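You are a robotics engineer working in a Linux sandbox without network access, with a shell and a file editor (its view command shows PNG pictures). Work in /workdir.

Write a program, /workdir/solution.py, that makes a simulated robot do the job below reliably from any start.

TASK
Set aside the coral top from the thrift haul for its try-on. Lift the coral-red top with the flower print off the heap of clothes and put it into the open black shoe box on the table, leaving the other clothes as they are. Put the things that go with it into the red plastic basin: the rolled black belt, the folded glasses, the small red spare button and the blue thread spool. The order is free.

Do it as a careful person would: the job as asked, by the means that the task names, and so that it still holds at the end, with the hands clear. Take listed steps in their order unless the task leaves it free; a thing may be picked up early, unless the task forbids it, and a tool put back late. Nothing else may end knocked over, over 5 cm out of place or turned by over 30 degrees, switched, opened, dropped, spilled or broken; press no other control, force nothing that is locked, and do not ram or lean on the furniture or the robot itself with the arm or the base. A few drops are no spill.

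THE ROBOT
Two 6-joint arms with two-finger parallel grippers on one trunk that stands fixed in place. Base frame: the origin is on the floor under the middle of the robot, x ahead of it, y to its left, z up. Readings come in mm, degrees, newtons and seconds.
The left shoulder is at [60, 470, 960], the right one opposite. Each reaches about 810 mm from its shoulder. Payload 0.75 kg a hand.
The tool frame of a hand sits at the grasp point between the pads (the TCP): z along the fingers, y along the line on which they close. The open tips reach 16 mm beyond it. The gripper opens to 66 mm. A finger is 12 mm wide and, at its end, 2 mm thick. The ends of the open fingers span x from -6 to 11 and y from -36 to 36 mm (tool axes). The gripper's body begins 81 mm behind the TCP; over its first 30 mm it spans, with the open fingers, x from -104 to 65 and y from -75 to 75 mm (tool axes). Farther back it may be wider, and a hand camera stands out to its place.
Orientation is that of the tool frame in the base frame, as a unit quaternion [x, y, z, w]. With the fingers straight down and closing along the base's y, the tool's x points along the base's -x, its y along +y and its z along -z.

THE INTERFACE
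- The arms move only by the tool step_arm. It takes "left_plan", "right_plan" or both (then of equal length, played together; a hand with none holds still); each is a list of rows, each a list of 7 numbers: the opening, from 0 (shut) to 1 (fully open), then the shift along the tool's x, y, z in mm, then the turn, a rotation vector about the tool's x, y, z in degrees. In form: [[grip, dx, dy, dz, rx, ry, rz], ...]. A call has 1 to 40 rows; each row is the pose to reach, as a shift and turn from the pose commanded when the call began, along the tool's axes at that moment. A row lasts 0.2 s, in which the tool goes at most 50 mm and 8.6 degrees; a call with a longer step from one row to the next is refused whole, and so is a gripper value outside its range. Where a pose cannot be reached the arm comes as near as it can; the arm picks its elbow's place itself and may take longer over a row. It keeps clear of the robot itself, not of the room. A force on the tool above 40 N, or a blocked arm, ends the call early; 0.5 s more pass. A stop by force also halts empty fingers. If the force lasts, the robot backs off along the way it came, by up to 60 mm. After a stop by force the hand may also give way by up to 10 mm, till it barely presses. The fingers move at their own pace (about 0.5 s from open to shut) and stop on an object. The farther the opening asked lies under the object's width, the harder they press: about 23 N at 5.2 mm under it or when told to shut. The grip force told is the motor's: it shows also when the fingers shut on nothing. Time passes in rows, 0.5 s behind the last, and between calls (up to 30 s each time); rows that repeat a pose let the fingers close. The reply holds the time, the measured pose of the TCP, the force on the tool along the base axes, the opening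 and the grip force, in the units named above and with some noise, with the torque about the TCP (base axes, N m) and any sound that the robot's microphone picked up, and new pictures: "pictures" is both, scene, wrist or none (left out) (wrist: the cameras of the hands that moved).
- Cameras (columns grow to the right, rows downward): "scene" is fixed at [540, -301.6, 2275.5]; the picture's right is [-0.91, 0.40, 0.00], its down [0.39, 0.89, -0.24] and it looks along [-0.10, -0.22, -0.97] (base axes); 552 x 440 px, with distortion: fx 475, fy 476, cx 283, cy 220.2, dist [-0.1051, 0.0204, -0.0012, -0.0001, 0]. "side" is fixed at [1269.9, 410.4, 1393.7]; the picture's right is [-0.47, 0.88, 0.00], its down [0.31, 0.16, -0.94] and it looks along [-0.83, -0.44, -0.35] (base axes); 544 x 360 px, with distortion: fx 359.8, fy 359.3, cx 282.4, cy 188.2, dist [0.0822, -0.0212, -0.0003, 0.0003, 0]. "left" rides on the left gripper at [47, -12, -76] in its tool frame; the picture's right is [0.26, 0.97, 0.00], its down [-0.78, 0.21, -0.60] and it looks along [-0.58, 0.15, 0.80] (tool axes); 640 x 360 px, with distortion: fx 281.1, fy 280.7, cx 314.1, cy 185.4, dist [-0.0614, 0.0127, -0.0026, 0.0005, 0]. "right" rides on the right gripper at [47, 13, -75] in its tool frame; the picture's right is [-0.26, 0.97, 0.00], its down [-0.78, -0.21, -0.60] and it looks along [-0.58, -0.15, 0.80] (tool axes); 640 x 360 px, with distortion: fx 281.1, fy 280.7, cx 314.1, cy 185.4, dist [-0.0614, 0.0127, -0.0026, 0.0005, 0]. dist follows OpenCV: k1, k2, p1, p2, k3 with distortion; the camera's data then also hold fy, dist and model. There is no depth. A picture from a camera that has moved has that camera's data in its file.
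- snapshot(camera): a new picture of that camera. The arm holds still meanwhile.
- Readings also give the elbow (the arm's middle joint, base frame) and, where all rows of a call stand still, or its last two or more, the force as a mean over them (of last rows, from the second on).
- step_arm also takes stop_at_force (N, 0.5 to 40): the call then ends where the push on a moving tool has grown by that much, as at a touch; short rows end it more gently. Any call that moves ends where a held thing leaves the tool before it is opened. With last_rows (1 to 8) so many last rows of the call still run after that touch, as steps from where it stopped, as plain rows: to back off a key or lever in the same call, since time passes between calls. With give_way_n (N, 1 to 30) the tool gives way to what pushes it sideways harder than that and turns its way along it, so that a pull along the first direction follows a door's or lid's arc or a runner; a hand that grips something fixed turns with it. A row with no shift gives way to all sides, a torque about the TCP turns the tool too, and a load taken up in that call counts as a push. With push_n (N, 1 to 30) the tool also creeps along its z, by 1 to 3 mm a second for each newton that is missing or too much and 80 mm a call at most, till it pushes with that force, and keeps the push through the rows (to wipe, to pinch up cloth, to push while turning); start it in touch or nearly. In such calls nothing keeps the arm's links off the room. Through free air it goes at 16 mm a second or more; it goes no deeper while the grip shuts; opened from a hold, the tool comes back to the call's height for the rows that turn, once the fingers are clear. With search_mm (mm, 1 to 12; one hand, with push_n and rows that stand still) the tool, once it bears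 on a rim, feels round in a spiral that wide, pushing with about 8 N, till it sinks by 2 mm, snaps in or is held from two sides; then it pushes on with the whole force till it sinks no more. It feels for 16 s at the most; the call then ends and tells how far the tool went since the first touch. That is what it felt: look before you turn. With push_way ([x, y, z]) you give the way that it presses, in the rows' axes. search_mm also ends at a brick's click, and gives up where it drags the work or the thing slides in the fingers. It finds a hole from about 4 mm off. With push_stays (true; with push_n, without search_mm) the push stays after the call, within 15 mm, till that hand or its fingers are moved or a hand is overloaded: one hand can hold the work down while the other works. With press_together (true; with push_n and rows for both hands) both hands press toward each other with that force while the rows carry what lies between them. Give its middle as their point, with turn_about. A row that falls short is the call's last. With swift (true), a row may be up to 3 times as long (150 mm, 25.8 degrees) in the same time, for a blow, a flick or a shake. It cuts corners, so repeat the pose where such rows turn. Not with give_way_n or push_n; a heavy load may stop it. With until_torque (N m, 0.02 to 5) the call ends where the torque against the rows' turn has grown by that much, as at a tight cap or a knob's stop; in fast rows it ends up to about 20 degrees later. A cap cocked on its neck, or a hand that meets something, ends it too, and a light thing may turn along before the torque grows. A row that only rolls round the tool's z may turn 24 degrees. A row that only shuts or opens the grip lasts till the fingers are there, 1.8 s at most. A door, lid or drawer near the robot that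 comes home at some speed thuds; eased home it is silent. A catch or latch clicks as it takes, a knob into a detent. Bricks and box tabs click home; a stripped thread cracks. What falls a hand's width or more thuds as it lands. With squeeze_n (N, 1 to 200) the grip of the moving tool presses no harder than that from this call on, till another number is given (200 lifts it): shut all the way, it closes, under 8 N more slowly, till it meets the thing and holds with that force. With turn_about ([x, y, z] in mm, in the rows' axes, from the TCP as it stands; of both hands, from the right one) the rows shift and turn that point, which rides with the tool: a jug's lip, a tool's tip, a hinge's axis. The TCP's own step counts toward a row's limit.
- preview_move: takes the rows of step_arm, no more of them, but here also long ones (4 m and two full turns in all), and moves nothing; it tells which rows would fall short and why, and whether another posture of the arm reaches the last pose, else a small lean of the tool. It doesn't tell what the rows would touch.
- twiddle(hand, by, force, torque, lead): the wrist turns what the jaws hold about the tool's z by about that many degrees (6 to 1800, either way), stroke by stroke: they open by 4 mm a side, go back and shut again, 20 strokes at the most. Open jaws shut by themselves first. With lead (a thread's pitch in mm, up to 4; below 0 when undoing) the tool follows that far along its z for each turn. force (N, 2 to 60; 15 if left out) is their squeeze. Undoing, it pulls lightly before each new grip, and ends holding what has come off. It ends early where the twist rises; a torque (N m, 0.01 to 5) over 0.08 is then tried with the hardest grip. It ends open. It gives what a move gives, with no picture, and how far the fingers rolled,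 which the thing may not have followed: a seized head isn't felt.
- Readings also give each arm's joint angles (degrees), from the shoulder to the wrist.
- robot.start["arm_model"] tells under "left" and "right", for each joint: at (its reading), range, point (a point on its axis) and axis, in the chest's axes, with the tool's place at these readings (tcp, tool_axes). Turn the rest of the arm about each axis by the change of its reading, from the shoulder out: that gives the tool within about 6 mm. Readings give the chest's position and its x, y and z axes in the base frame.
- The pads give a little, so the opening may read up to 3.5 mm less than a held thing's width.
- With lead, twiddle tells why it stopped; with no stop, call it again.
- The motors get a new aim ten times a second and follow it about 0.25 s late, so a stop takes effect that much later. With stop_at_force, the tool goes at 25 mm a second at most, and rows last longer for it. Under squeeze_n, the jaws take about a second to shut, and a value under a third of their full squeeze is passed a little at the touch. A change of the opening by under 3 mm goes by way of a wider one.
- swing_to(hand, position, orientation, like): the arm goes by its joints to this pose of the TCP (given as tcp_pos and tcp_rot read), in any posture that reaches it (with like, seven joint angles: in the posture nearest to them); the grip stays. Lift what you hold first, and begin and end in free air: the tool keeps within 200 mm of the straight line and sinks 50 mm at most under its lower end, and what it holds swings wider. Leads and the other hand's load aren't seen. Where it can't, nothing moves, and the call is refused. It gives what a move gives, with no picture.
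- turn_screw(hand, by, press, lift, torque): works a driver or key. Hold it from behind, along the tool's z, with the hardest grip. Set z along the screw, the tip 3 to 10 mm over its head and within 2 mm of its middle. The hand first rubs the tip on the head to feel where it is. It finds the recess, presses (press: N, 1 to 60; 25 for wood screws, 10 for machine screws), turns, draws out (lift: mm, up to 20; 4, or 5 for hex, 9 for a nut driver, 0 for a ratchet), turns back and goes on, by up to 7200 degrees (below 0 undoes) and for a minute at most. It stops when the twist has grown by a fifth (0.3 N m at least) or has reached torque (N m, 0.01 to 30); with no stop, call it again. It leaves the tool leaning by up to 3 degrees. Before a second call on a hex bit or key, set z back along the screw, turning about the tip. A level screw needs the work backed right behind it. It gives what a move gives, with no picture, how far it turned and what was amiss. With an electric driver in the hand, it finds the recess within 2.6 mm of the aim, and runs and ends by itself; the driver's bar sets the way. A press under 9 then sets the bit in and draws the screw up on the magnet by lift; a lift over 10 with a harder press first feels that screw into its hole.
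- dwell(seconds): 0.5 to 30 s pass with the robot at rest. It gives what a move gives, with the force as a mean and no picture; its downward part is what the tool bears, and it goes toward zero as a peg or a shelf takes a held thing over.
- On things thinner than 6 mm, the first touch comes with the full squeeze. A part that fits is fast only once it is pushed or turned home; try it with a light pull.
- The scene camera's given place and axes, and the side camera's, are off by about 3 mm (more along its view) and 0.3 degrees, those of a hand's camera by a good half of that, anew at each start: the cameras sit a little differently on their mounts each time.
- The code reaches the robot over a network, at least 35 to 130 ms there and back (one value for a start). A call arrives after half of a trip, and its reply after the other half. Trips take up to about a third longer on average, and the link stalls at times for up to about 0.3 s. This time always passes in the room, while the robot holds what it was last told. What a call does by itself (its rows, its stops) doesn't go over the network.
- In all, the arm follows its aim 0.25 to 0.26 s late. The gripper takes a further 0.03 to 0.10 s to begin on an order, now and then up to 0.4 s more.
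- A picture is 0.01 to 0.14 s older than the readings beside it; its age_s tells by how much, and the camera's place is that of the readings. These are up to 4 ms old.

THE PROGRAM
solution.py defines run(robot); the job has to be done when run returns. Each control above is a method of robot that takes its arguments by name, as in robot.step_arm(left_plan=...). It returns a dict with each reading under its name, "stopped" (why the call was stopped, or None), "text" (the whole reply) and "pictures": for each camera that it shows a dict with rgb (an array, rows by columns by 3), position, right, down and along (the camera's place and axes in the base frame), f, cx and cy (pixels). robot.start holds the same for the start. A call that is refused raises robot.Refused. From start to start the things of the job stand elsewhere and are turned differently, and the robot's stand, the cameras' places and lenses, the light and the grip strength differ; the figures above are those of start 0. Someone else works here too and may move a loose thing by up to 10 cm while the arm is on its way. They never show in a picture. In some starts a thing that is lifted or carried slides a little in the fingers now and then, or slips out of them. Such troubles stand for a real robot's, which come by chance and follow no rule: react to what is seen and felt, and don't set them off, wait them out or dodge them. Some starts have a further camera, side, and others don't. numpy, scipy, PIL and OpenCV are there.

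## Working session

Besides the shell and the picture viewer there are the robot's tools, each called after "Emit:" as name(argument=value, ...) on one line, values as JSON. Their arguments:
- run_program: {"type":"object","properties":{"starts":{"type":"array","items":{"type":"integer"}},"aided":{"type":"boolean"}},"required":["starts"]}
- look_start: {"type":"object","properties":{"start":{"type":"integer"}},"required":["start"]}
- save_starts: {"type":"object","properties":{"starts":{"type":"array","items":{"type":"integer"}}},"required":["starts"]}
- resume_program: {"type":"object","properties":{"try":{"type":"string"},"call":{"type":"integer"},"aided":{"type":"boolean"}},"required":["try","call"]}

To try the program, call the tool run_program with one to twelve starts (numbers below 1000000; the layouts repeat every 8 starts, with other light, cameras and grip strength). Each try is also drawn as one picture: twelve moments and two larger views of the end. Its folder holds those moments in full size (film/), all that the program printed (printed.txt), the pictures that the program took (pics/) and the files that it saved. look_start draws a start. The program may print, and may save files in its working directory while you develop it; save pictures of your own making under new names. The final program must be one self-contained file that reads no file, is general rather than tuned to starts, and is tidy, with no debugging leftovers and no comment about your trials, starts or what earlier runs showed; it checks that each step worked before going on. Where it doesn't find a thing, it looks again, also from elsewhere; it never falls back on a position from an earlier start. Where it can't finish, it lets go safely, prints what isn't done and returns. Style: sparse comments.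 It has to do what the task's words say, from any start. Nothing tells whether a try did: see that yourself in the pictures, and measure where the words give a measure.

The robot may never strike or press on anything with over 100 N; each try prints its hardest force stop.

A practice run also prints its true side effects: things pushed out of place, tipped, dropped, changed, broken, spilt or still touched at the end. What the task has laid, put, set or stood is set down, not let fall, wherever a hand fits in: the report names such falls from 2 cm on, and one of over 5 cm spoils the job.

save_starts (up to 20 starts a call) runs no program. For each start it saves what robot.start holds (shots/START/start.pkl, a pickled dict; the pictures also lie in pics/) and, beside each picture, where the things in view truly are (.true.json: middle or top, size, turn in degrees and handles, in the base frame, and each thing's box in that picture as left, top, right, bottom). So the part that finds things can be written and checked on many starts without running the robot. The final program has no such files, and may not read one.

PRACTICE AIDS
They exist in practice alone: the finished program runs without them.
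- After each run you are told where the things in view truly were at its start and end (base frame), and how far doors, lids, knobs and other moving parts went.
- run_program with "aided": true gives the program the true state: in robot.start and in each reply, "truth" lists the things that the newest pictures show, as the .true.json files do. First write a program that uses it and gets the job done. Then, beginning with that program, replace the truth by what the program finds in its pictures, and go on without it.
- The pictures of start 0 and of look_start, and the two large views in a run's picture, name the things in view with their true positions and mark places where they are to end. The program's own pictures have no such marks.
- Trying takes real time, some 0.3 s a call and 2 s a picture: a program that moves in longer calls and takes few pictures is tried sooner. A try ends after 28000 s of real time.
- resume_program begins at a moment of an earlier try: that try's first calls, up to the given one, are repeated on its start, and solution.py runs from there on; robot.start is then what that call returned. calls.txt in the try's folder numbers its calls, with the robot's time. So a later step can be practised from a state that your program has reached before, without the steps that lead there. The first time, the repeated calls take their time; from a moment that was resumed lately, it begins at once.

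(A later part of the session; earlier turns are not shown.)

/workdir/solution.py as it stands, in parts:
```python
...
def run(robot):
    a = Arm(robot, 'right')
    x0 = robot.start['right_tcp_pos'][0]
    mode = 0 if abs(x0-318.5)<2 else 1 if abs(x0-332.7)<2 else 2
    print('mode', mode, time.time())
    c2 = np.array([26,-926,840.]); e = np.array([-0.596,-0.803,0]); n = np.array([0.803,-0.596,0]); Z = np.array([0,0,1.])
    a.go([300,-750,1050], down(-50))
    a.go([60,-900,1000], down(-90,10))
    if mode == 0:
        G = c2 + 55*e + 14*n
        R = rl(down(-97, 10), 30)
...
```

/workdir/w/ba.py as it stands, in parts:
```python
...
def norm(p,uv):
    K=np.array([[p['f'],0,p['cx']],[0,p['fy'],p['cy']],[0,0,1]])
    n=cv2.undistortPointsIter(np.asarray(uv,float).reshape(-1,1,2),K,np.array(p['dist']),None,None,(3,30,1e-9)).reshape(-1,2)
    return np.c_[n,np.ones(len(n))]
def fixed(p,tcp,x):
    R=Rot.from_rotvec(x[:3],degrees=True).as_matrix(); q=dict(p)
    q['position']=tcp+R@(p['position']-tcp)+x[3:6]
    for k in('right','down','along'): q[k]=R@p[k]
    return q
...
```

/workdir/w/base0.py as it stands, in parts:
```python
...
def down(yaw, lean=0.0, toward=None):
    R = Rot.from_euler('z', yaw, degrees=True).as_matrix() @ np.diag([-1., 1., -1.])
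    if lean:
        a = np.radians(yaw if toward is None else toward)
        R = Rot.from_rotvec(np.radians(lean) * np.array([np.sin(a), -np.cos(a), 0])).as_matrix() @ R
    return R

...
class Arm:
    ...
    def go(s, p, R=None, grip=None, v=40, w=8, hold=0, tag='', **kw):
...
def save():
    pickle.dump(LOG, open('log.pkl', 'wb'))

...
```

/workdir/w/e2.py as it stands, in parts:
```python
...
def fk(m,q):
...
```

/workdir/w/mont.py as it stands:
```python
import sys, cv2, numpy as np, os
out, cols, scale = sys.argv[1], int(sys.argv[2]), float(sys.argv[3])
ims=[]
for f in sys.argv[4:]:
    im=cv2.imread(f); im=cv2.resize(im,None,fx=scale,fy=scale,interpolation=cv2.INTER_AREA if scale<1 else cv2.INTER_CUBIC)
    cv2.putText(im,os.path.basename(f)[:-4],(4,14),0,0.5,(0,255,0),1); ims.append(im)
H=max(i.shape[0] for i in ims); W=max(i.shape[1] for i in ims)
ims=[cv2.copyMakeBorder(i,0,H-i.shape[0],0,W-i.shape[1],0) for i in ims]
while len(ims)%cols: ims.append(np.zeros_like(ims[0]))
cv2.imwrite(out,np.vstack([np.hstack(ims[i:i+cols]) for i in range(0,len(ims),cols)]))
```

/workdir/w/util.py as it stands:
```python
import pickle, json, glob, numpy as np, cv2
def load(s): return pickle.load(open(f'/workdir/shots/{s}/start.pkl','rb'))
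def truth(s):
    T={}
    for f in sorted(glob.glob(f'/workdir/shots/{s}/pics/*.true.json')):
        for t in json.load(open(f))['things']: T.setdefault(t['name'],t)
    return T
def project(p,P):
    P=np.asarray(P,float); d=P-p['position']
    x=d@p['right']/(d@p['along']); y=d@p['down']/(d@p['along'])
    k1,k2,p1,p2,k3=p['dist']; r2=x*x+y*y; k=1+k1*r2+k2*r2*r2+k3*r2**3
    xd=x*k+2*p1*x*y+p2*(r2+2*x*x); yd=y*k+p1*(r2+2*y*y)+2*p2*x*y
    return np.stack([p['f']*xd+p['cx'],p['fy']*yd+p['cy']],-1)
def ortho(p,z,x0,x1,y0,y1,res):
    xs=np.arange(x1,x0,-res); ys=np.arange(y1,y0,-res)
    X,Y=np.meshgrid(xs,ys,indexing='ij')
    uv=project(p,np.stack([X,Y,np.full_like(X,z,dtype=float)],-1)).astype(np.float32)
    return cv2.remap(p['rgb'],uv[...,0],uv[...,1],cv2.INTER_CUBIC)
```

```bash
cd /workdir/runs; for s in 0 8; do cut -c1-135 007_start$s/out.txt | tail -n +3; done; cd 007_start0/pics; python3 /workdir/w/mont.py /workdir/w/a.png 4 0.75 $(ls *_right.png | sed -n 2,12p) $(ls *_side.png | tail -1) $(ls *_scene.png | tail -1) $(ls ../../007_start8/pics/*_right.png | sed -n 2,5p)
```

```text
 t=6.5 real=5.1 cmd=[   4.5 -978.5  950. ] err=[  2.    5.4 -10.8] rerr=[ 1.3 -0.9  0.2] F=[1.9, 16.9, -2.3] gap=66.0 gf=0.1 q=[-96.3, 
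 t=7.7 real=5.8 cmd=[   4.5 -978.5  902. ] err=[ 1.5  1.8 -5.8] rerr=[ 0.7 -0.8 -0.2] F=[-0.7, -5.4, 6.3] gap=66.0 gf=0.1 q=[-96.3, 28.
 t=9.1 real=62.5 cmd=[   4.5 -978.5  835. ] err=[ 1.3 -1.   5.1] rerr=[-0.4 -0.6 -0.4] F=[-1.3, -3.6, 13.6] gap=65.8 gf=0.1 q=[-96.3, 3
 t=10.6 real=88.2 cmd=[   4.5 -978.5  835. ] err=[ 3.5 -0.9  2.4] rerr=[-0.5 -0.7 -0.4] F=[0.9, 0.5, 10.6] gap=13.6 gf=20.8 q=[-96.0, 3
 t=12.0 real=58.3 cmd=[   4.5 -978.5  965. ] err=[  4.5   4.1 -30.6] rerr=[ 3.3 -1.3  0.4] F=[1.0, 2.5, -9.5] gap=11.3 gf=16.2 q=[-96.1
   TOP [39.0, -1069.0, 868.0] [[83.0, -1204.0, 852.0], [210.0, -1064.0, 836.0], [22.0, -922.0, 918.0], [-91.0, -1074.0, 896.0]] 940.0 0
 t=13.8 real=81.3 cmd=[   4.5 -928.5 1165. ] err=[  0.   -2.6 -16.4] rerr=[ 1.9 -1.   0. ] F=[3.6, 17.7, -16.6] gap=10.8 gf=15.2 q=[-97
   TOP [-28.0, -942.0, 1016.0] [[72.0, -957.0, 950.0], [68.0, -868.0, 952.0], [-108.0, -919.0, 912.0], [-101.0, -1012.0, 1087.0]] 1154.
 t=7.3 real=4.4 cmd=[  45. -860.  950.] err=[  2.7   0.5 -12.3] rerr=[ 2.4 -1.  -0.1] F=[1.3, -16.3, 0.8] gap=66.0 gf=0.0 q=[-92.3, 5.3
 t=9.2 real=3.6 cmd=[  30. -870.  930.] err=[ 8.1  3.6 -5.7] rerr=[16.7 -1.3  0.3] F=[-0.3, -13.4, -2.4] gap=66.0 gf=0.1 q=[-94.2, -5.4
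 t=10.1 real=3.4 cmd=[  21.8 -895.   883. ] err=[15.1 26.6 43.5] rerr=[15.6 -1.2 -0. ] F=[-2.3, -7.6, 0.4] gap=66.0 gf=0.0 q=[-94.3, -5
 t=11.3 real=2.9 cmd=[  21.8 -895.   850. ] err=[15.  27.1 75.5] rerr=[15.4 -1.   0.1] F=[-1.7, -5.8, -0.3] gap=66.0 gf=0.1 q=[-94.3, -
 t=12.4 real=4.9 cmd=[  24. -950.  853.] err=[13.5 34.2 58. ] rerr=[15.8 -1.5 -0.2] F=[-0.4, 12.4, 3.2] gap=66.0 gf=0.0 q=[-93.6, 4.5, 
 t=14.0 real=4.3 cmd=[  24. -950.  853.] err=[13.3 32.6 58. ] rerr=[15.7 -1.5 -0.2] F=[1.2, 11.3, 3.3] gap=1.5 gf=0.1 q=[-93.6, 4.8, 0.
 t=14.9 real=4.2 cmd=[  24. -950.  983.] err=[ 13.4  32.5 -71.9] rerr=[15.8 -1.2 -0. ] F=[2.8, 9.2, 0.9] gap=1.5 gf=0.1 q=[-93.6, 4.8, 
   TOP [44.0, -1079.0, 850.0] [[83.0, -1222.0, 838.0], [213.0, -1072.0, 830.0], [26.0, -926.0, 840.0], [-92.0, -1085.0, 851.0]] 880.0 0
 t=17.1 real=5.8 cmd=[  24. -900. 1183.] err=[ 10.5 -25.5 -79.3] rerr=[17.2 -1.4  0.2] F=[1.3, -0.9, -8.9] gap=1.5 gf=0.1 q=[-94.1, -8.
   TOP [44.0, -1079.0, 850.0] [[83.0, -1222.0, 838.0], [213.0, -1072.0, 830.0], [26.0, -926.0, 840.0], [-92.0, -1085.0, 851.0]] 880.0 0
```

View /workdir/w/a.png

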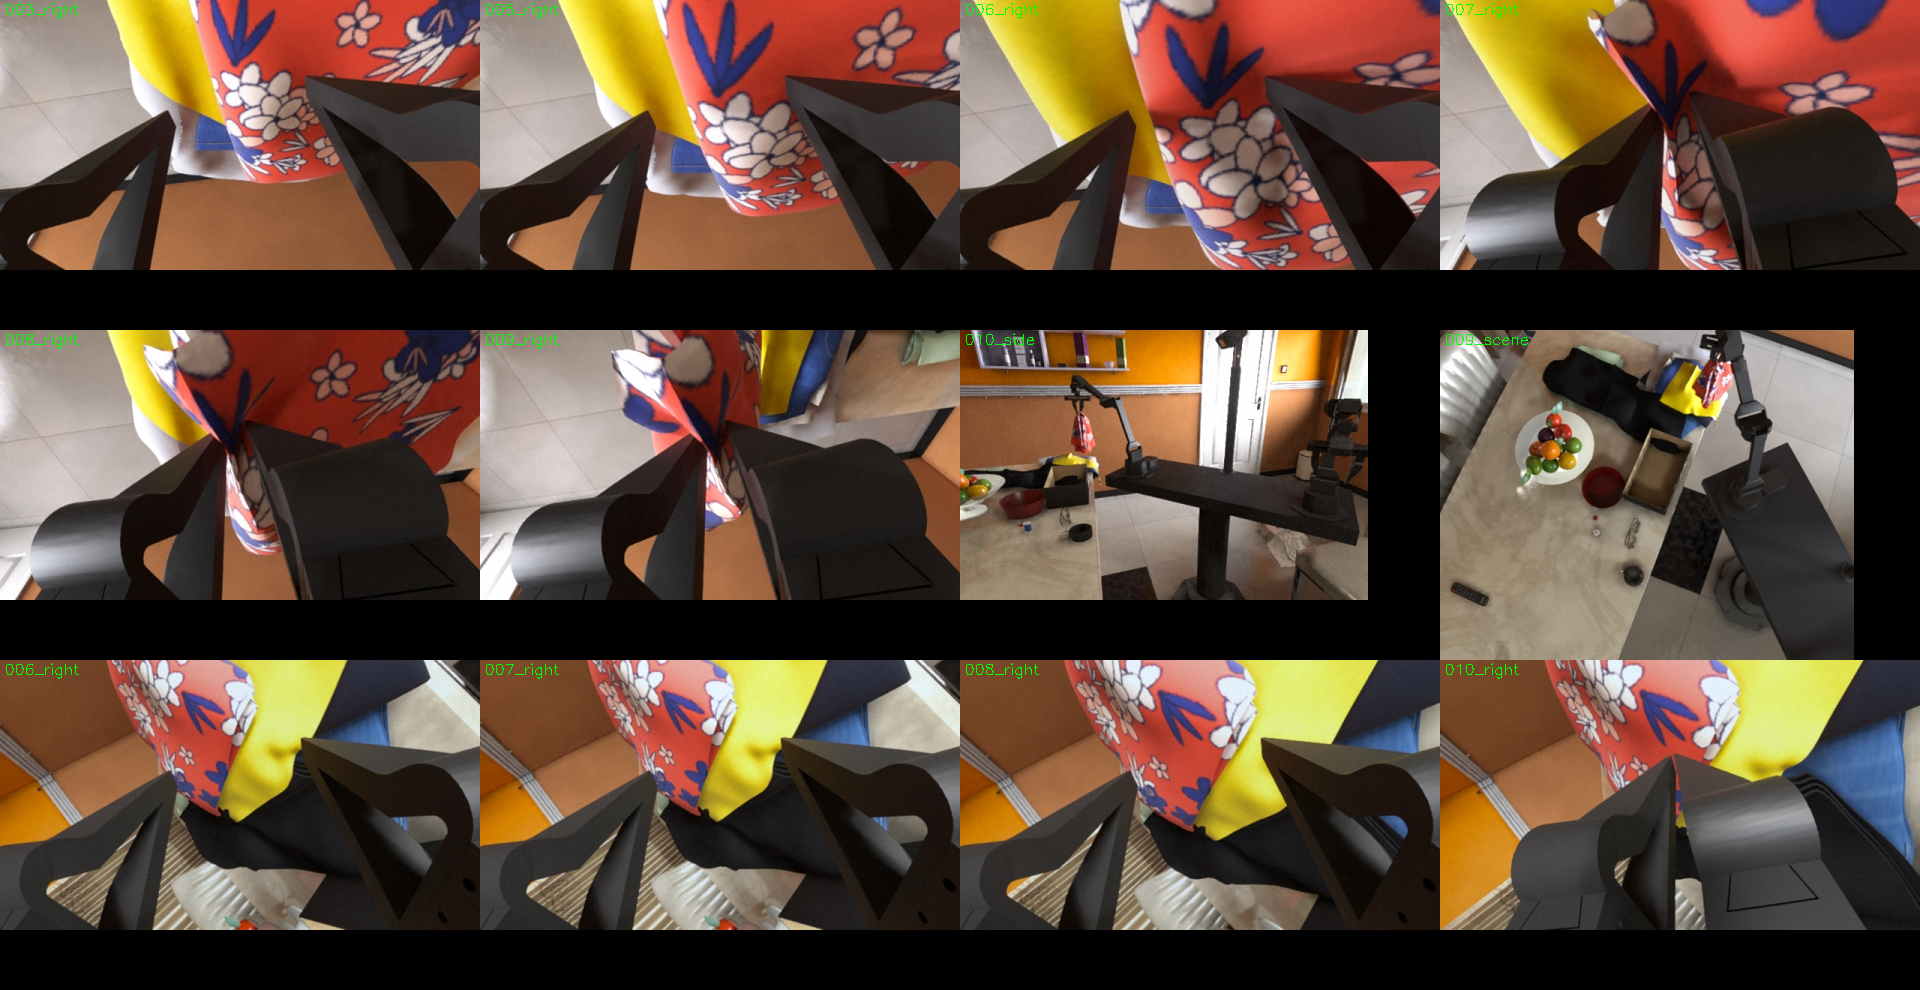

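```bash
cd /workdir; cat > w/e4.py <<'E'
exec(open('w/e2.py').read().split('for run,s in')[0])
for run,s in(('004_start1',1),('004_start7',7),('004_start12',12)):
    L=pickle.load(open(f'runs/{run}/log.pkl','rb')); X=pickle.load(open(f'runs/{run}/X.pkl','rb'))
    side=list(L[0][3]['pictures'])[0]; m=load(s)['arm_model'][side]; A=[];A0=[]
    for (tag,cp,cR,r),x in zip(L,X):
        p,R,ax,pt=fk(m,r[side+'_joint angles']); B=np.cross(ax,p-pt).T
        A.append(ax.T[:,3:]-ax.T[:,:3]@np.linalg.solve(B[:,:3],B[:,3:])); A0.append(ax.T[:,3:])
    for nm,M in(('comp',np.array(A)),('plain',np.array(A0))):
        M=M[:-1]; Y=X[:-1,:3]
        dq=np.linalg.lstsq(M.reshape(-1,3),Y.ravel(),rcond=None)[0]; print(run,nm,dq.round(2),np.sqrt(((M@dq-Y)**2).mean(0)).round(2))
E
python3 w/e4.py
cat w/base0.py > solution.py; cat >> solution.py <<'E'
def rl(R, d): return R @ Rot.from_euler('z', d, degrees=True).as_matrix()
def run(robot):
    T = {t['name']: t for t in robot.start['truth']}
    a = Arm(robot, 'right')
    a.go([450,-470,1000], down(0), hold=1, pictures='wrist', tag='a')
    a.go([520,-480,980], down(0), hold=1, pictures='wrist', tag='b')
    for n, views in (('folded glasses', [(0,60,900),(0,90,870),(0,20,880),(50,50,890),(100,60,890),(150,70,900),(60,60,950),(-40,50,890),(-80,70,900)]), ('rolled belt', [(0,50,900),(60,40,880),(-60,40,880),(0,40,850)])):
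        c = np.array(T[n]['centre'])
        for yaw, back, z in views:
            u = np.array([np.cos(np.radians(yaw)), np.sin(np.radians(yaw)), 0])
            a.go([*(c - back*u)[:2], z], down(yaw), hold=1, pictures='wrist', tag=f'{n[-4:]}{yaw},{z}')
    a.go([560,-560,930], down(-20), hold=1, pictures='wrist', tag='c')
    a.go([520,-700,950], down(-25), hold=1, pictures='wrist', tag='basin1')
    a.go([560,-735,930], down(-25,5), hold=1, pictures='wrist', tag='basin2')
    a.go([560,-640,930], down(-60,0), hold=1, pictures='wrist', tag='basin3')
    for g in (0.5, 0.02):
        a.go([560,-480,930], down(0,0), grip=g, hold=1, pictures='wrist', tag=f'g{g}')
    save()
E
```

```text
004_start1 comp [1.27 5.68 0.51] [0.36 0.39 0.15]
004_start1 plain [1.28 3.87 1.01] [0.27 0.28 0.17]
004_start7 comp [ 4.6   2.01 -3.66] [0.17 0.29 0.24]
004_start7 plain [ 4.63  1.05 -2.  ] [0.16 0.2  0.16]
004_start12 comp [-1.66 -0.27  2.86] [0.17 0.1  0.16]
004_start12 plain [-1.66 -0.18  2.21] [0.17 0.1  0.14]
```

Emit:
run_program(starts=[0], aided=true)

```text
start 0: the program ran to its end; ended at 43 s after 21 calls; force stops 0; side effects: none; picture: runs/008_start0/film.png
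truly, at the start (base frame, mm): rolled belt middle [618.0, -369.0, 779.0], turned -38.0 degrees; red plastic basin middle [573.0, -743.0, 798.0], turned -135.0 degrees; folded glasses middle [542.0, -523.0, 781.0], turned -128.0 degrees; button middle [659.0, -653.0, 762.0], turned 99.0 degrees; thread spool middle [674.0, -583.0, 781.0], turned -72.0 degrees; coral print fleece top middle [44.0, -1079.0, 850.0], its own corners (two of the hem, then the upper outer ends) [[209.0, -1053.0, 842.0], [213.0, -1072.0, 830.0], [159.0, -1101.0, 851.0], [155.0, -1085.0, 853.0]], the middle of its top edge [48.0, -1196.0, 816.0], 33% lying open; shoe box middle [334.0, -714.0, 820.0], turned -136.0 degrees
truly, at the end (base frame, mm): rolled belt middle [618.0, -369.0, 779.0], turned -38.0 degrees; red plastic basin middle [573.0, -743.0, 798.0], turned -135.0 degrees; folded glasses middle [542.0, -523.0, 781.0], turned -128.0 degrees; button middle [659.0, -653.0, 762.0], turned 99.0 degrees; thread spool middle [674.0, -583.0, 781.0], turned -72.0 degrees; coral print fleece top middle [44.0, -1079.0, 850.0], its own corners (two of the hem, then the upper outer ends) [[209.0, -1053.0, 842.0], [213.0, -1072.0, 830.0], [159.0, -1101.0, 851.0], [155.0, -1085.0, 853.0]], the middle of its top edge [48.0, -1196.0, 816.0], 33% lying open; shoe box middle [334.0, -714.0, 820.0], turned -136.0 degrees; plastic yellow quince middle [669.0, -900.0, 871.0], turned -120.0 degrees
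```

```bash
cd /workdir; python3 w/ba.py 008_start0; cd runs/008_start0/pics; python3 /workdir/w/mont.py /workdir/w/a.png 4 0.75 $(ls *_right.png | sed -n 4,19p)
```

```text
008_start0 76 6617 0.2203925856610491 20
a                  rot [-1.   0.8  1.2] tool [ 1.   0.9 -1.2] pos [-2.  -2.9  0.6]
b                  rot [-0.8  0.7  1.1] tool [ 0.9  0.8 -1.1] pos [-2.5 -2.4  0.5]
sses0,900          rot [-0.7  0.7  1.4] tool [ 0.7  0.8 -1.4] pos [-1.9 -2.4 -0.7]
sses0,870          rot [-0.7  0.8  1.5] tool [ 0.7  0.8 -1.4] pos [-2.  -2.2 -0.7]
sses0,880          rot [-0.7  0.8  1.3] tool [ 0.7  0.8 -1.3] pos [-2.1 -1.3 -0.5]
sses50,890         rot [-0.7  0.9  1.4] tool [-0.3  1.2 -1.4] pos [-0.5 -2.5 -0.3]
sses100,890        rot [-1.   0.3  1.1] tool [-0.4  0.9 -1.1] pos [-1.7 -2.1 -0.3]
sses150,900        rot [-0.8  0.6  1.2] tool [-1.  -0.1 -1.2] pos [-2.1 -1.8 -0.5]
sses60,950         rot [-0.8  1.   1.3] tool [-0.5  1.2 -1.3] pos [-0.5 -2.2  0. ]
sses-40,890        rot [-0.8  0.5  1.3] tool [ 0.9 -0.1 -1.3] pos [-2.7 -0.4 -0.5]
sses-80,900        rot [-0.8  0.6  1.2] tool [ 0.7 -0.7 -1.2] pos [-2.1 -1.8 -0.5]
belt0,900          rot [-0.8  0.3  1.3] tool [ 0.8  0.3 -1.3] pos [-4.2 -2.7 -0.7]
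belt60,880         rot [-1.3  0.9  1. ] tool [-0.2  1.6 -1. ] pos [-1.5 -0.3  0.1]
belt-60,880        rot [-0.6 -0.9  1.4] tool [-0.4 -1.  -1.4] pos [-7.9 -1.8 -2. ]
belt0,850          rot [-0.8  0.6  1.2] tool [ 0.9  0.5 -1.2] pos [-2.1 -1.8 -0.5]
c                  rot [-0.6  0.4  1.3] tool [ 0.8  0.2 -1.2] pos [-2.1 -1.5 -1.7]
basin1             rot [-0.8  0.6  1.2] tool [ 1.   0.2 -1.2] pos [-2.1 -1.8 -0.5]
basin2             rot [-1.   0.1  0.6] tool [ 0.9 -0.3 -0.7] pos [-1.5 -2.3 -0.3]
basin3             rot [-0.6  0.4  1.3] tool [ 0.7 -0.4 -1.3] pos [-1.9 -1.5 -0.3]
g0.5               rot [-1.   0.6  1.2] tool [ 1.1  0.6 -1.1] pos [-1.8 -0.9 -1. ]
g0.02              rot [-0.8  0.6  1.2] tool [ 0.9  0.6 -1.2] pos [-2.1 -1.8 -0.5]
```

View /workdir/w/a.png

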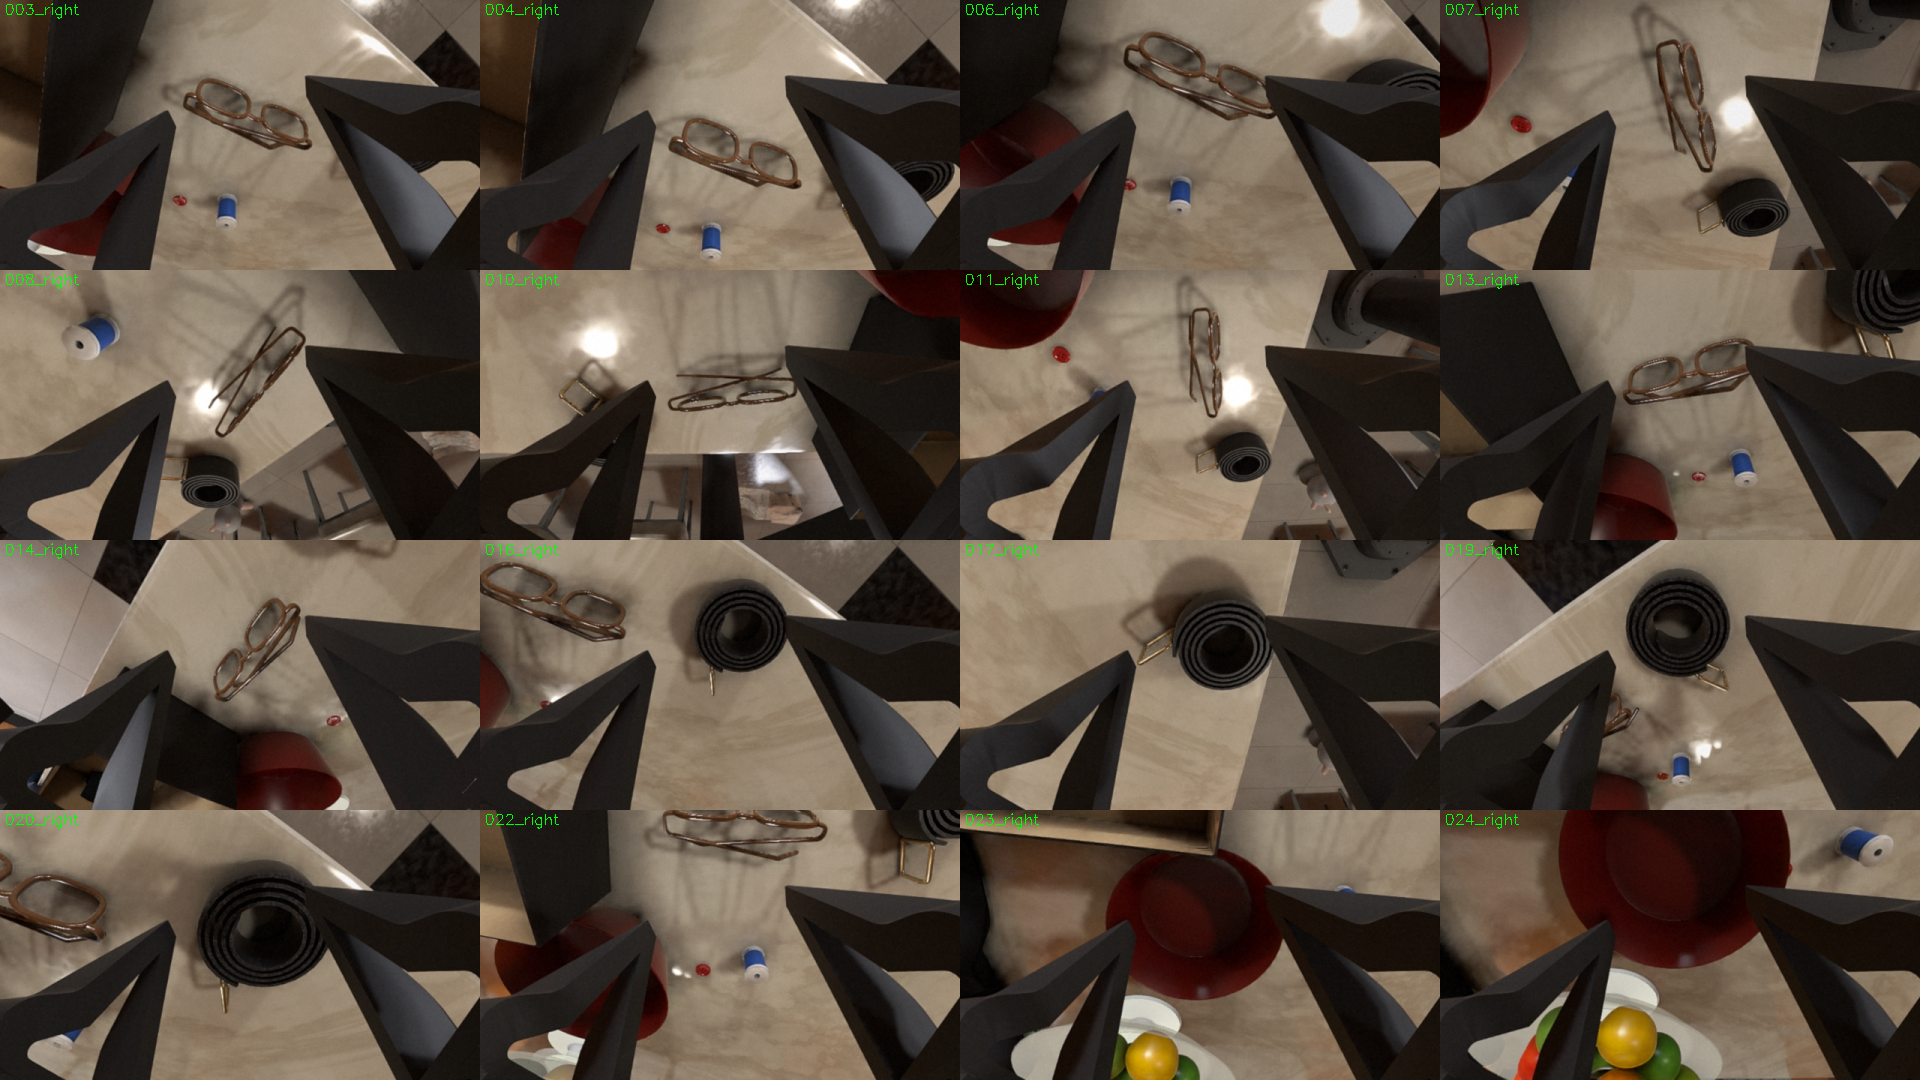

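```bash
cd /workdir; cat > w/e5.py <<'E'
import sys; sys.path.insert(0,'/workdir/w')
from ba import *
np.set_printoptions(suppress=True,linewidth=200)
L=pickle.load(open('runs/008_start0/log.pkl','rb')); X=pickle.load(open('runs/008_start0/X.pkl','rb'))
F=[fixed(l[3]['pictures']['right'],np.array(l[3]['right_tcp_pos']),x) for l,x in zip(L,X)]
c=np.array([542,-523,760.]); a=np.radians(-128); U=np.array([np.cos(a),np.sin(a),0]); V=np.array([-np.sin(a),np.cos(a),0])
u,v,w=np.meshgrid(np.arange(-80,80,1.),np.arange(-35,35,1.),np.arange(-2,50,1.),indexing='ij')
P=c+u[...,None]*U+v[...,None]*V+w[...,None]*[0,0,1]
S=[]
for k in range(2,11):
    p=F[k]; f=p['rgb'].astype(np.float32)+3
    bg=np.stack([cv2.morphologyEx(f[...,i],cv2.MORPH_CLOSE,np.ones((17,17))) for i in range(3)],-1)
    m=(f[...,2]/bg[...,2]<0.55).astype(np.float32); m=np.maximum(m,(f.mean(2)<45)); m=cv2.GaussianBlur(cv2.dilate(m,np.ones((2,2))),(0,0),0.8)
    uv=project(p,P); S.append(ni.map_coordinates(m,[uv[...,1],uv[...,0]],order=1,cval=1))
S=np.mean(S,0)
def pic(A):
    im=cv2.resize((np.clip((A-0.5)*2,0,1)*255).astype(np.uint8).T,None,fx=6,fy=6,interpolation=cv2.INTER_LINEAR); im=cv2.cvtColor(im,cv2.COLOR_GRAY2BGR); return im
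A=pic(S.max(2)); B=pic(S.max(1)); C=pic(S.max(0))
for im,x0,y0 in((A,-80,-35),(B,-80,-2),(C,-35,-2)):
    for x in range(-80,81,10):
        cv2.line(im,((x-x0)*6+3,0),((x-x0)*6+3,1000),(0,90,0),1); cv2.putText(im,str(x),((x-x0)*6+4,10),0,0.35,(0,255,255))
        cv2.line(im,(0,(x-y0)*6+3),(1000,(x-y0)*6+3),(0,90,0),1); cv2.putText(im,str(x),(0,(x-y0)*6),0,0.35,(0,255,255))
out=np.zeros((732,1400,3),np.uint8); out[:420,:960]=A; out[420:,:960]=B; out[420:,980:]=C
cv2.imwrite('w/a.png',out)
ims=[F[k]['rgb'][:,:,::-1].copy() for k in(15,19,20)]+[load(1)['pictures']['left']['rgb'][:,:,::-1].copy()]
for im in ims:
    for x in range(0,640,50): cv2.line(im,(x,0),(x,360),(0,120,0),1)
    for x in range(0,360,50): cv2.line(im,(0,x),(640,x),(0,120,0),1)
cv2.imwrite('w/b.png',cv2.resize(np.vstack([np.hstack(ims[:2]),np.hstack(ims[2:])]),None,fx=1.5,fy=1.5))
E
python3 w/e5.py
```

```text
(no output)
```

View /workdir/w/a.png

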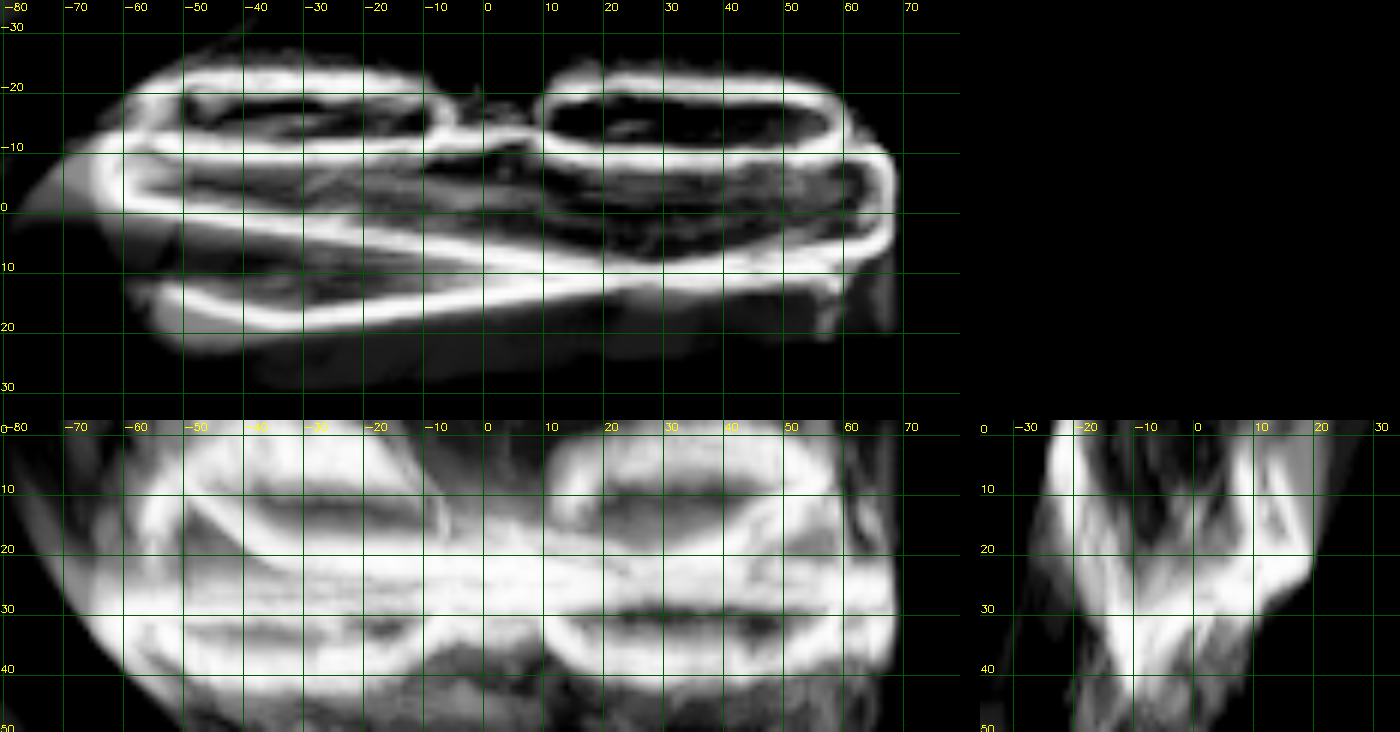

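View /workdir/w/b.png

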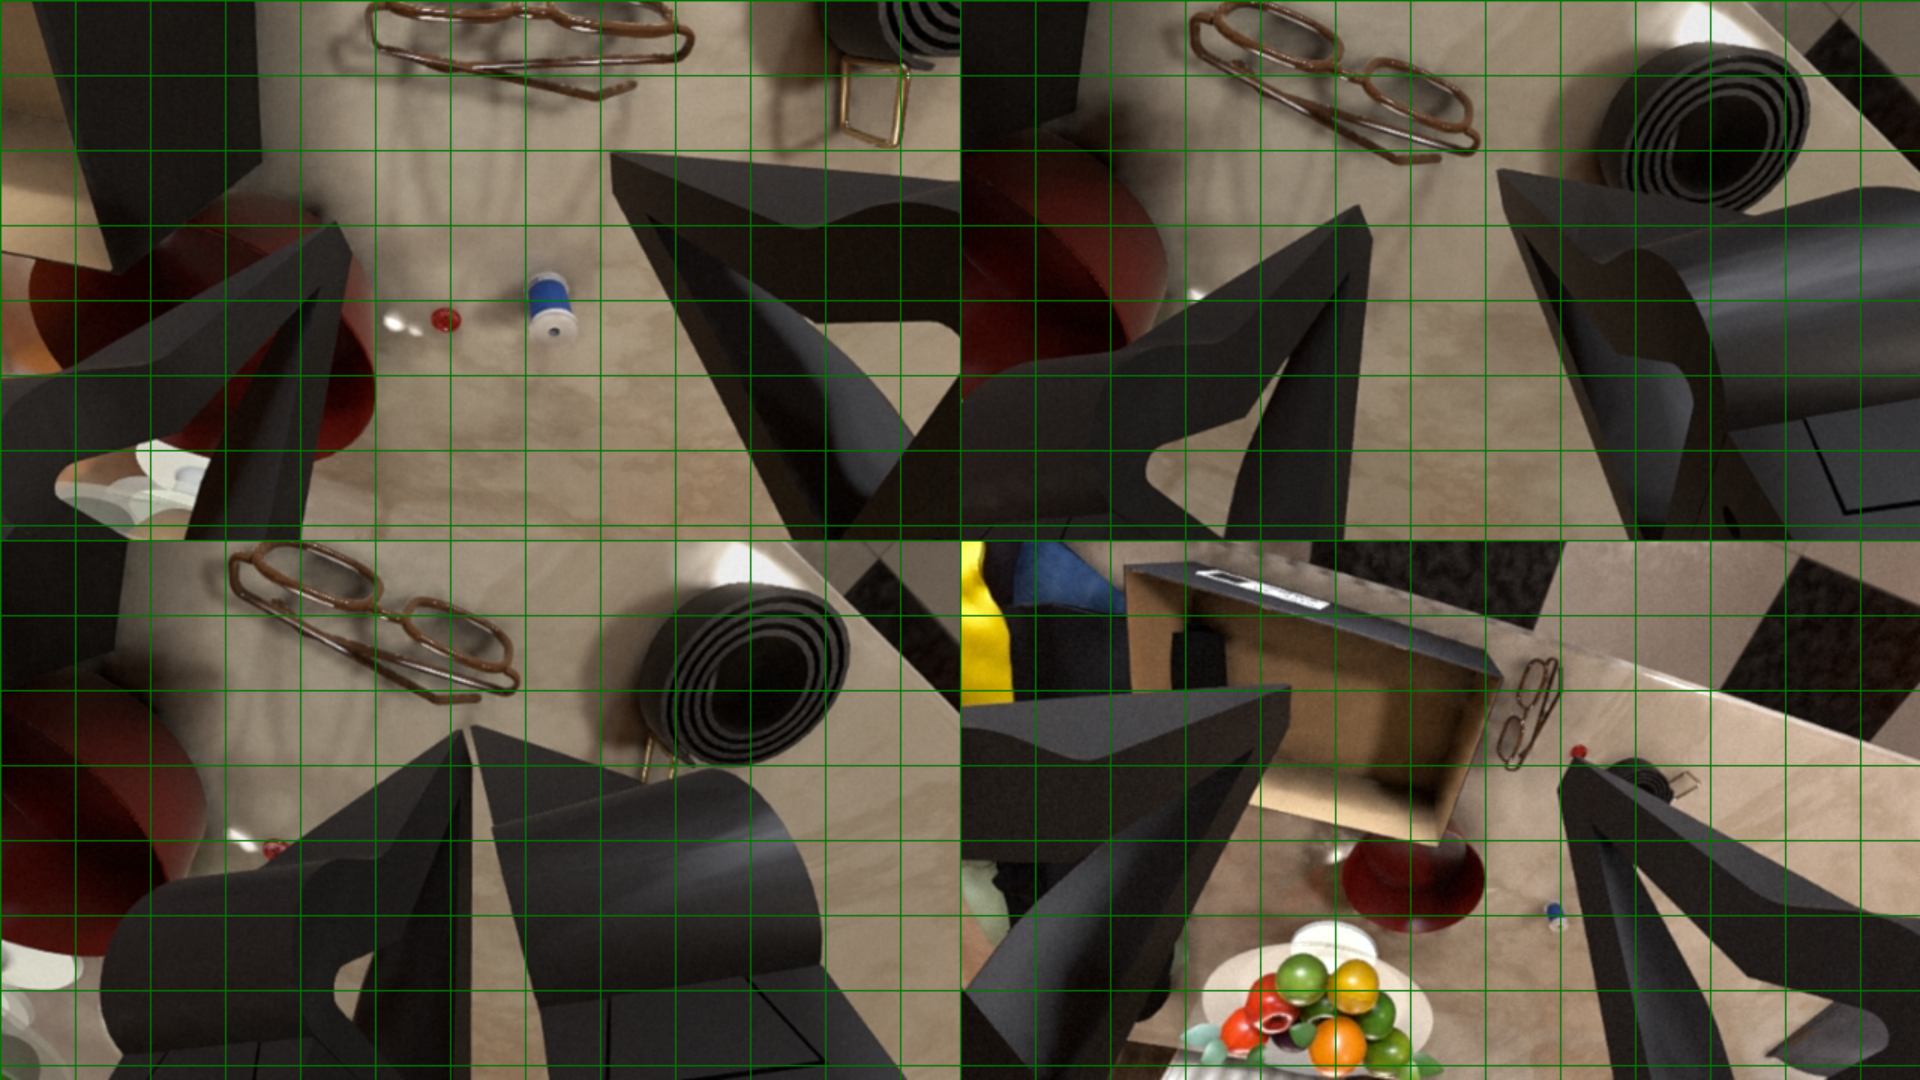

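```bash
cd /workdir; cat > w/e6.py <<'E'
exec(open('w/e5.py').read().split("def pic(A)")[0])
from scipy.optimize import minimize
# fingers
def toolcam(k):
    r=L[k][3]; p=dict(r['pictures']['right']); R=Rot.from_quat(r['right_tcp_rot']).as_matrix(); t=np.array(r['right_tcp_pos'])
    p['position']=R.T@(p['position']-t)
    for q in('right','down','along'): p[q]=R.T@p[q]
    return p,r['right_finger_gap']
C=[toolcam(k) for k in(15,19,20)]; print(C[0][0]['position'],[c[1] for c in C])
def tri(sign,obs):
    s=least_squares(lambda P:np.concatenate([project(C[i][0],[P[0],sign*(P[1]+C[i][1]/2),P[2]])-np.array(o)/1.5 for i,o in enumerate(obs) if o]),[0,0,0.]); return s.x.round(1),np.abs(s.fun).max().round(1)
print('tipA L',tri(-1,[(335,222),(399,205),(464,190)]),'R',tri(1,[(610,152),(538,170),(472,185)]))
print('tipB L',tri(-1,[(352,253),(412,240),(472,228)]),'R',tri(1,[(612,192),(543,208),None]))
print('knee',tri(-1,[(163,365),(250,345),(375,318)]),tri(1,[(805,228),(643,265),None]))
print('hole',tri(-1,[(55,488),(185,468),(335,450)]), 'outer',tri(1,[None,(900,187),(720,230)]))
def onplane(i,uv,y):
    p=C[i][0]; d=norm(p,np.array(uv)/1.5)[0]@np.array([p['right'],p['down'],p['along']]); return (p['position']+d*(y-p['position'][1])/d[1]).round(1)
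print('inner far edge',onplane(0,(300,540),-33),onplane(0,(790,540),33))
# glasses wire
Sg=ni.gaussian_filter(S,0.7)
def wire(x):
    t=np.linspace(0,2*np.pi,40,endpoint=False); a=np.sign(np.cos(t))*np.abs(np.cos(t))**0.7; b=np.sign(np.sin(t))*np.abs(np.sin(t))**0.7
    u0,uc,hw,vc,wc,dv,dw=x[:7]; o=[]
    for s in(-1,1): o.append(np.c_[u0+s*uc+hw*a,vc+dv*b,wc+dw*b])
    for pts in(x[7:19].reshape(4,3),x[19:31].reshape(4,3)):
        for i in range(3): o.append(np.linspace(pts[i],pts[i+1],[5,30,10][i]))
    return np.vstack(o)
x0=np.array([1.5,33.5,25,-16,20.5,6,18.5, -63,-11,31,-62,-2,29,27,10,21,47,8,8, 67,-9,32,66,5,29,-33,18,21,-52,13,7.])
f=lambda x:-ni.map_coordinates(Sg,(wire(x)+[80,35,2]).T,order=1).mean()+3e-5*((x-x0)**2).sum()
r=minimize(f,x0,method='Powell'); print(f(x0),r.fun); print(r.x[:7].round(1)); print(r.x[7:].reshape(-1,3).round(1))
# orthos
def o(k,z,c,h,res):
    return ortho(F[k],z,c[0]-h,c[0]+h,c[1]-h,c[1]+h,res)[:,:,::-1].copy()
ims=[o(13,798,(608,-361),80,1/3),o(11,798,(608,-361),80,1/3),o(16,836,(573,-743),120,.5),o(17,767,(573,-743),120,.5)]
ims=[(255*(i/255.)**0.55).astype(np.uint8) for i in ims]
for im,sc,rs in zip(ims,(3,3,2,2),((20,42),(20,42),(90,),(60,70))):
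    for rr in rs: cv2.circle(im,(240,240),rr*sc,(0,255,0),1)
cv2.imwrite('w/a.png',np.hstack(ims))
E
python3 w/e6.py
```

```text
[ 47.36406378  12.86219515 -75.07262749] [66.0, 32.9, 2.1]
tipA L (array([ 8.1, -1.9, 13.3]), np.float64(0.5)) R (array([ 7.2,  1.5, 16.5]), np.float64(0.5))
tipB L (array([-3. , -0.7, 15.9]), np.float64(1.2)) R (array([-2.3,  1.1, 15.7]), np.float64(0.3))
knee (array([ 17.1,   6.5, -37.6]), np.float64(6.9)) (array([ 18.4,   7.6, -38.9]), np.float64(1.2))
hole (array([ 18.5,   5.6, -55.6]), np.float64(1.2)) outer (array([ 23.6,  28.7, -42.9]), np.float64(1.6))
inner far edge [-17.  -33.  -47.5] [ -6.4  33.  -58.2]
-0.8316569328308105 -0.8793364465894619
[  1.6  32.8  25.2 -15.5  21.4   6.   17.7]
[[-63.   -8.4  32. ]
 [-60.3  -1.9  30.2]
 [ 27.2  11.2  25.3]
 [ 51.7   9.   11.1]
 [ 67.3  -8.   32. ]
 [ 66.    5.6  26.2]
 [-33.   18.2  20.3]
 [-51.   14.    7.1]]
```

View /workdir/w/a.png

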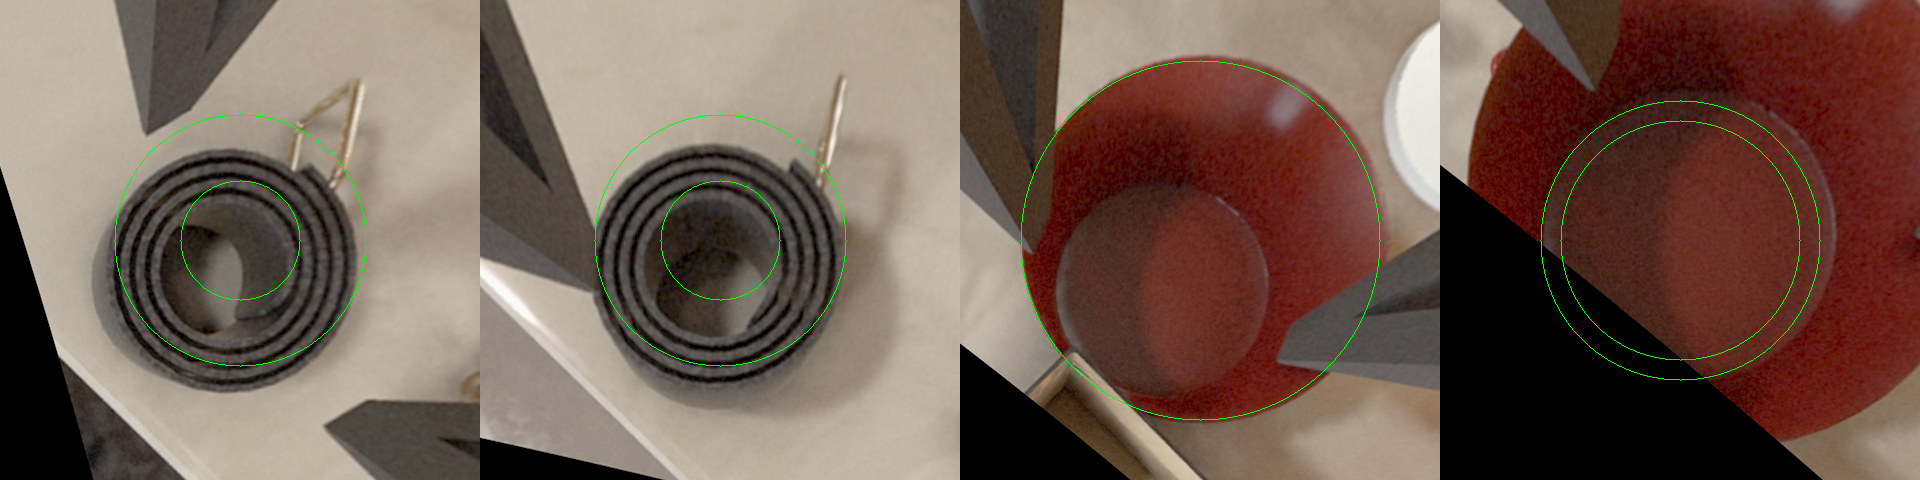

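Emit:
save_starts(starts=[20,21,22,23,24,25,26,27,28,29,30,31,32,33,34,35,36,37,38,39])

```text
shots/20: start.pkl, pics/000_scene.true.json, pics/000_right.true.json, pics/000_left.true.json, pics/000_side.true.json
shots/21: start.pkl, pics/000_scene.true.json, pics/000_right.true.json, pics/000_left.true.json, pics/000_side.true.json
shots/22: start.pkl, pics/000_scene.true.json, pics/000_right.true.json, pics/000_left.true.json, pics/000_side.true.json
shots/23: start.pkl, pics/000_scene.true.json, pics/000_right.true.json, pics/000_left.true.json, pics/000_side.true.json
shots/24: start.pkl, pics/000_scene.true.json, pics/000_right.true.json, pics/000_left.true.json, pics/000_side.true.json
shots/25: start.pkl, pics/000_scene.true.json, pics/000_right.true.json, pics/000_left.true.json, pics/000_side.true.json
shots/26: start.pkl, pics/000_scene.true.json, pics/000_right.true.json, pics/000_left.true.json, pics/000_side.true.json
shots/27: start.pkl, pics/000_scene.true.json, pics/000_right.true.json, pics/000_left.true.json, pics/000_side.true.json
shots/28: start.pkl, pics/000_scene.true.json, pics/000_right.true.json, pics/000_left.true.json, pics/000_side.true.json
shots/29: start.pkl, pics/000_scene.true.json, pics/000_right.true.json, pics/000_left.true.json, pics/000_side.true.json
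shots/30: start.pkl, pics/000_scene.true.json, pics/000_right.true.json, pics/000_left.true.json, pics/000_side.true.json
shots/31: start.pkl, pics/000_scene.true.json, pics/000_right.true.json, pics/000_left.true.json, pics/000_side.true.json
shots/32: start.pkl, pics/000_scene.true.json, pics/000_right.true.json, pics/000_left.true.json, pics/000_side.true.json
shots/33: start.pkl, pics/000_scene.true.json, pics/000_right.true.json, pics/000_left.true.json, pics/000_side.true.json
shots/34: start.pkl, pics/000_scene.true.json, pics/000_right.true.json, pics/000_left.true.json, pics/000_side.true.json
shots/35: start.pkl, pics/000_scene.true.json, pics/000_right.true.json, pics/000_left.true.json, pics/000_side.true.json
shots/36: start.pkl, pics/000_scene.true.json, pics/000_right.true.json, pics/000_left.true.json, pics/000_side.true.json
shots/37: start.pkl, pics/000_scene.true.json, pics/000_right.true.json, pics/000_left.true.json, pics/000_side.true.json
shots/38: start.pkl, pics/000_scene.true.json, pics/000_right.true.json, pics/000_left.true.json, pics/000_side.true.json
shots/39: start.pkl, pics/000_scene.true.json, pics/000_right.true.json, pics/000_left.true.json, pics/000_side.true.json
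```

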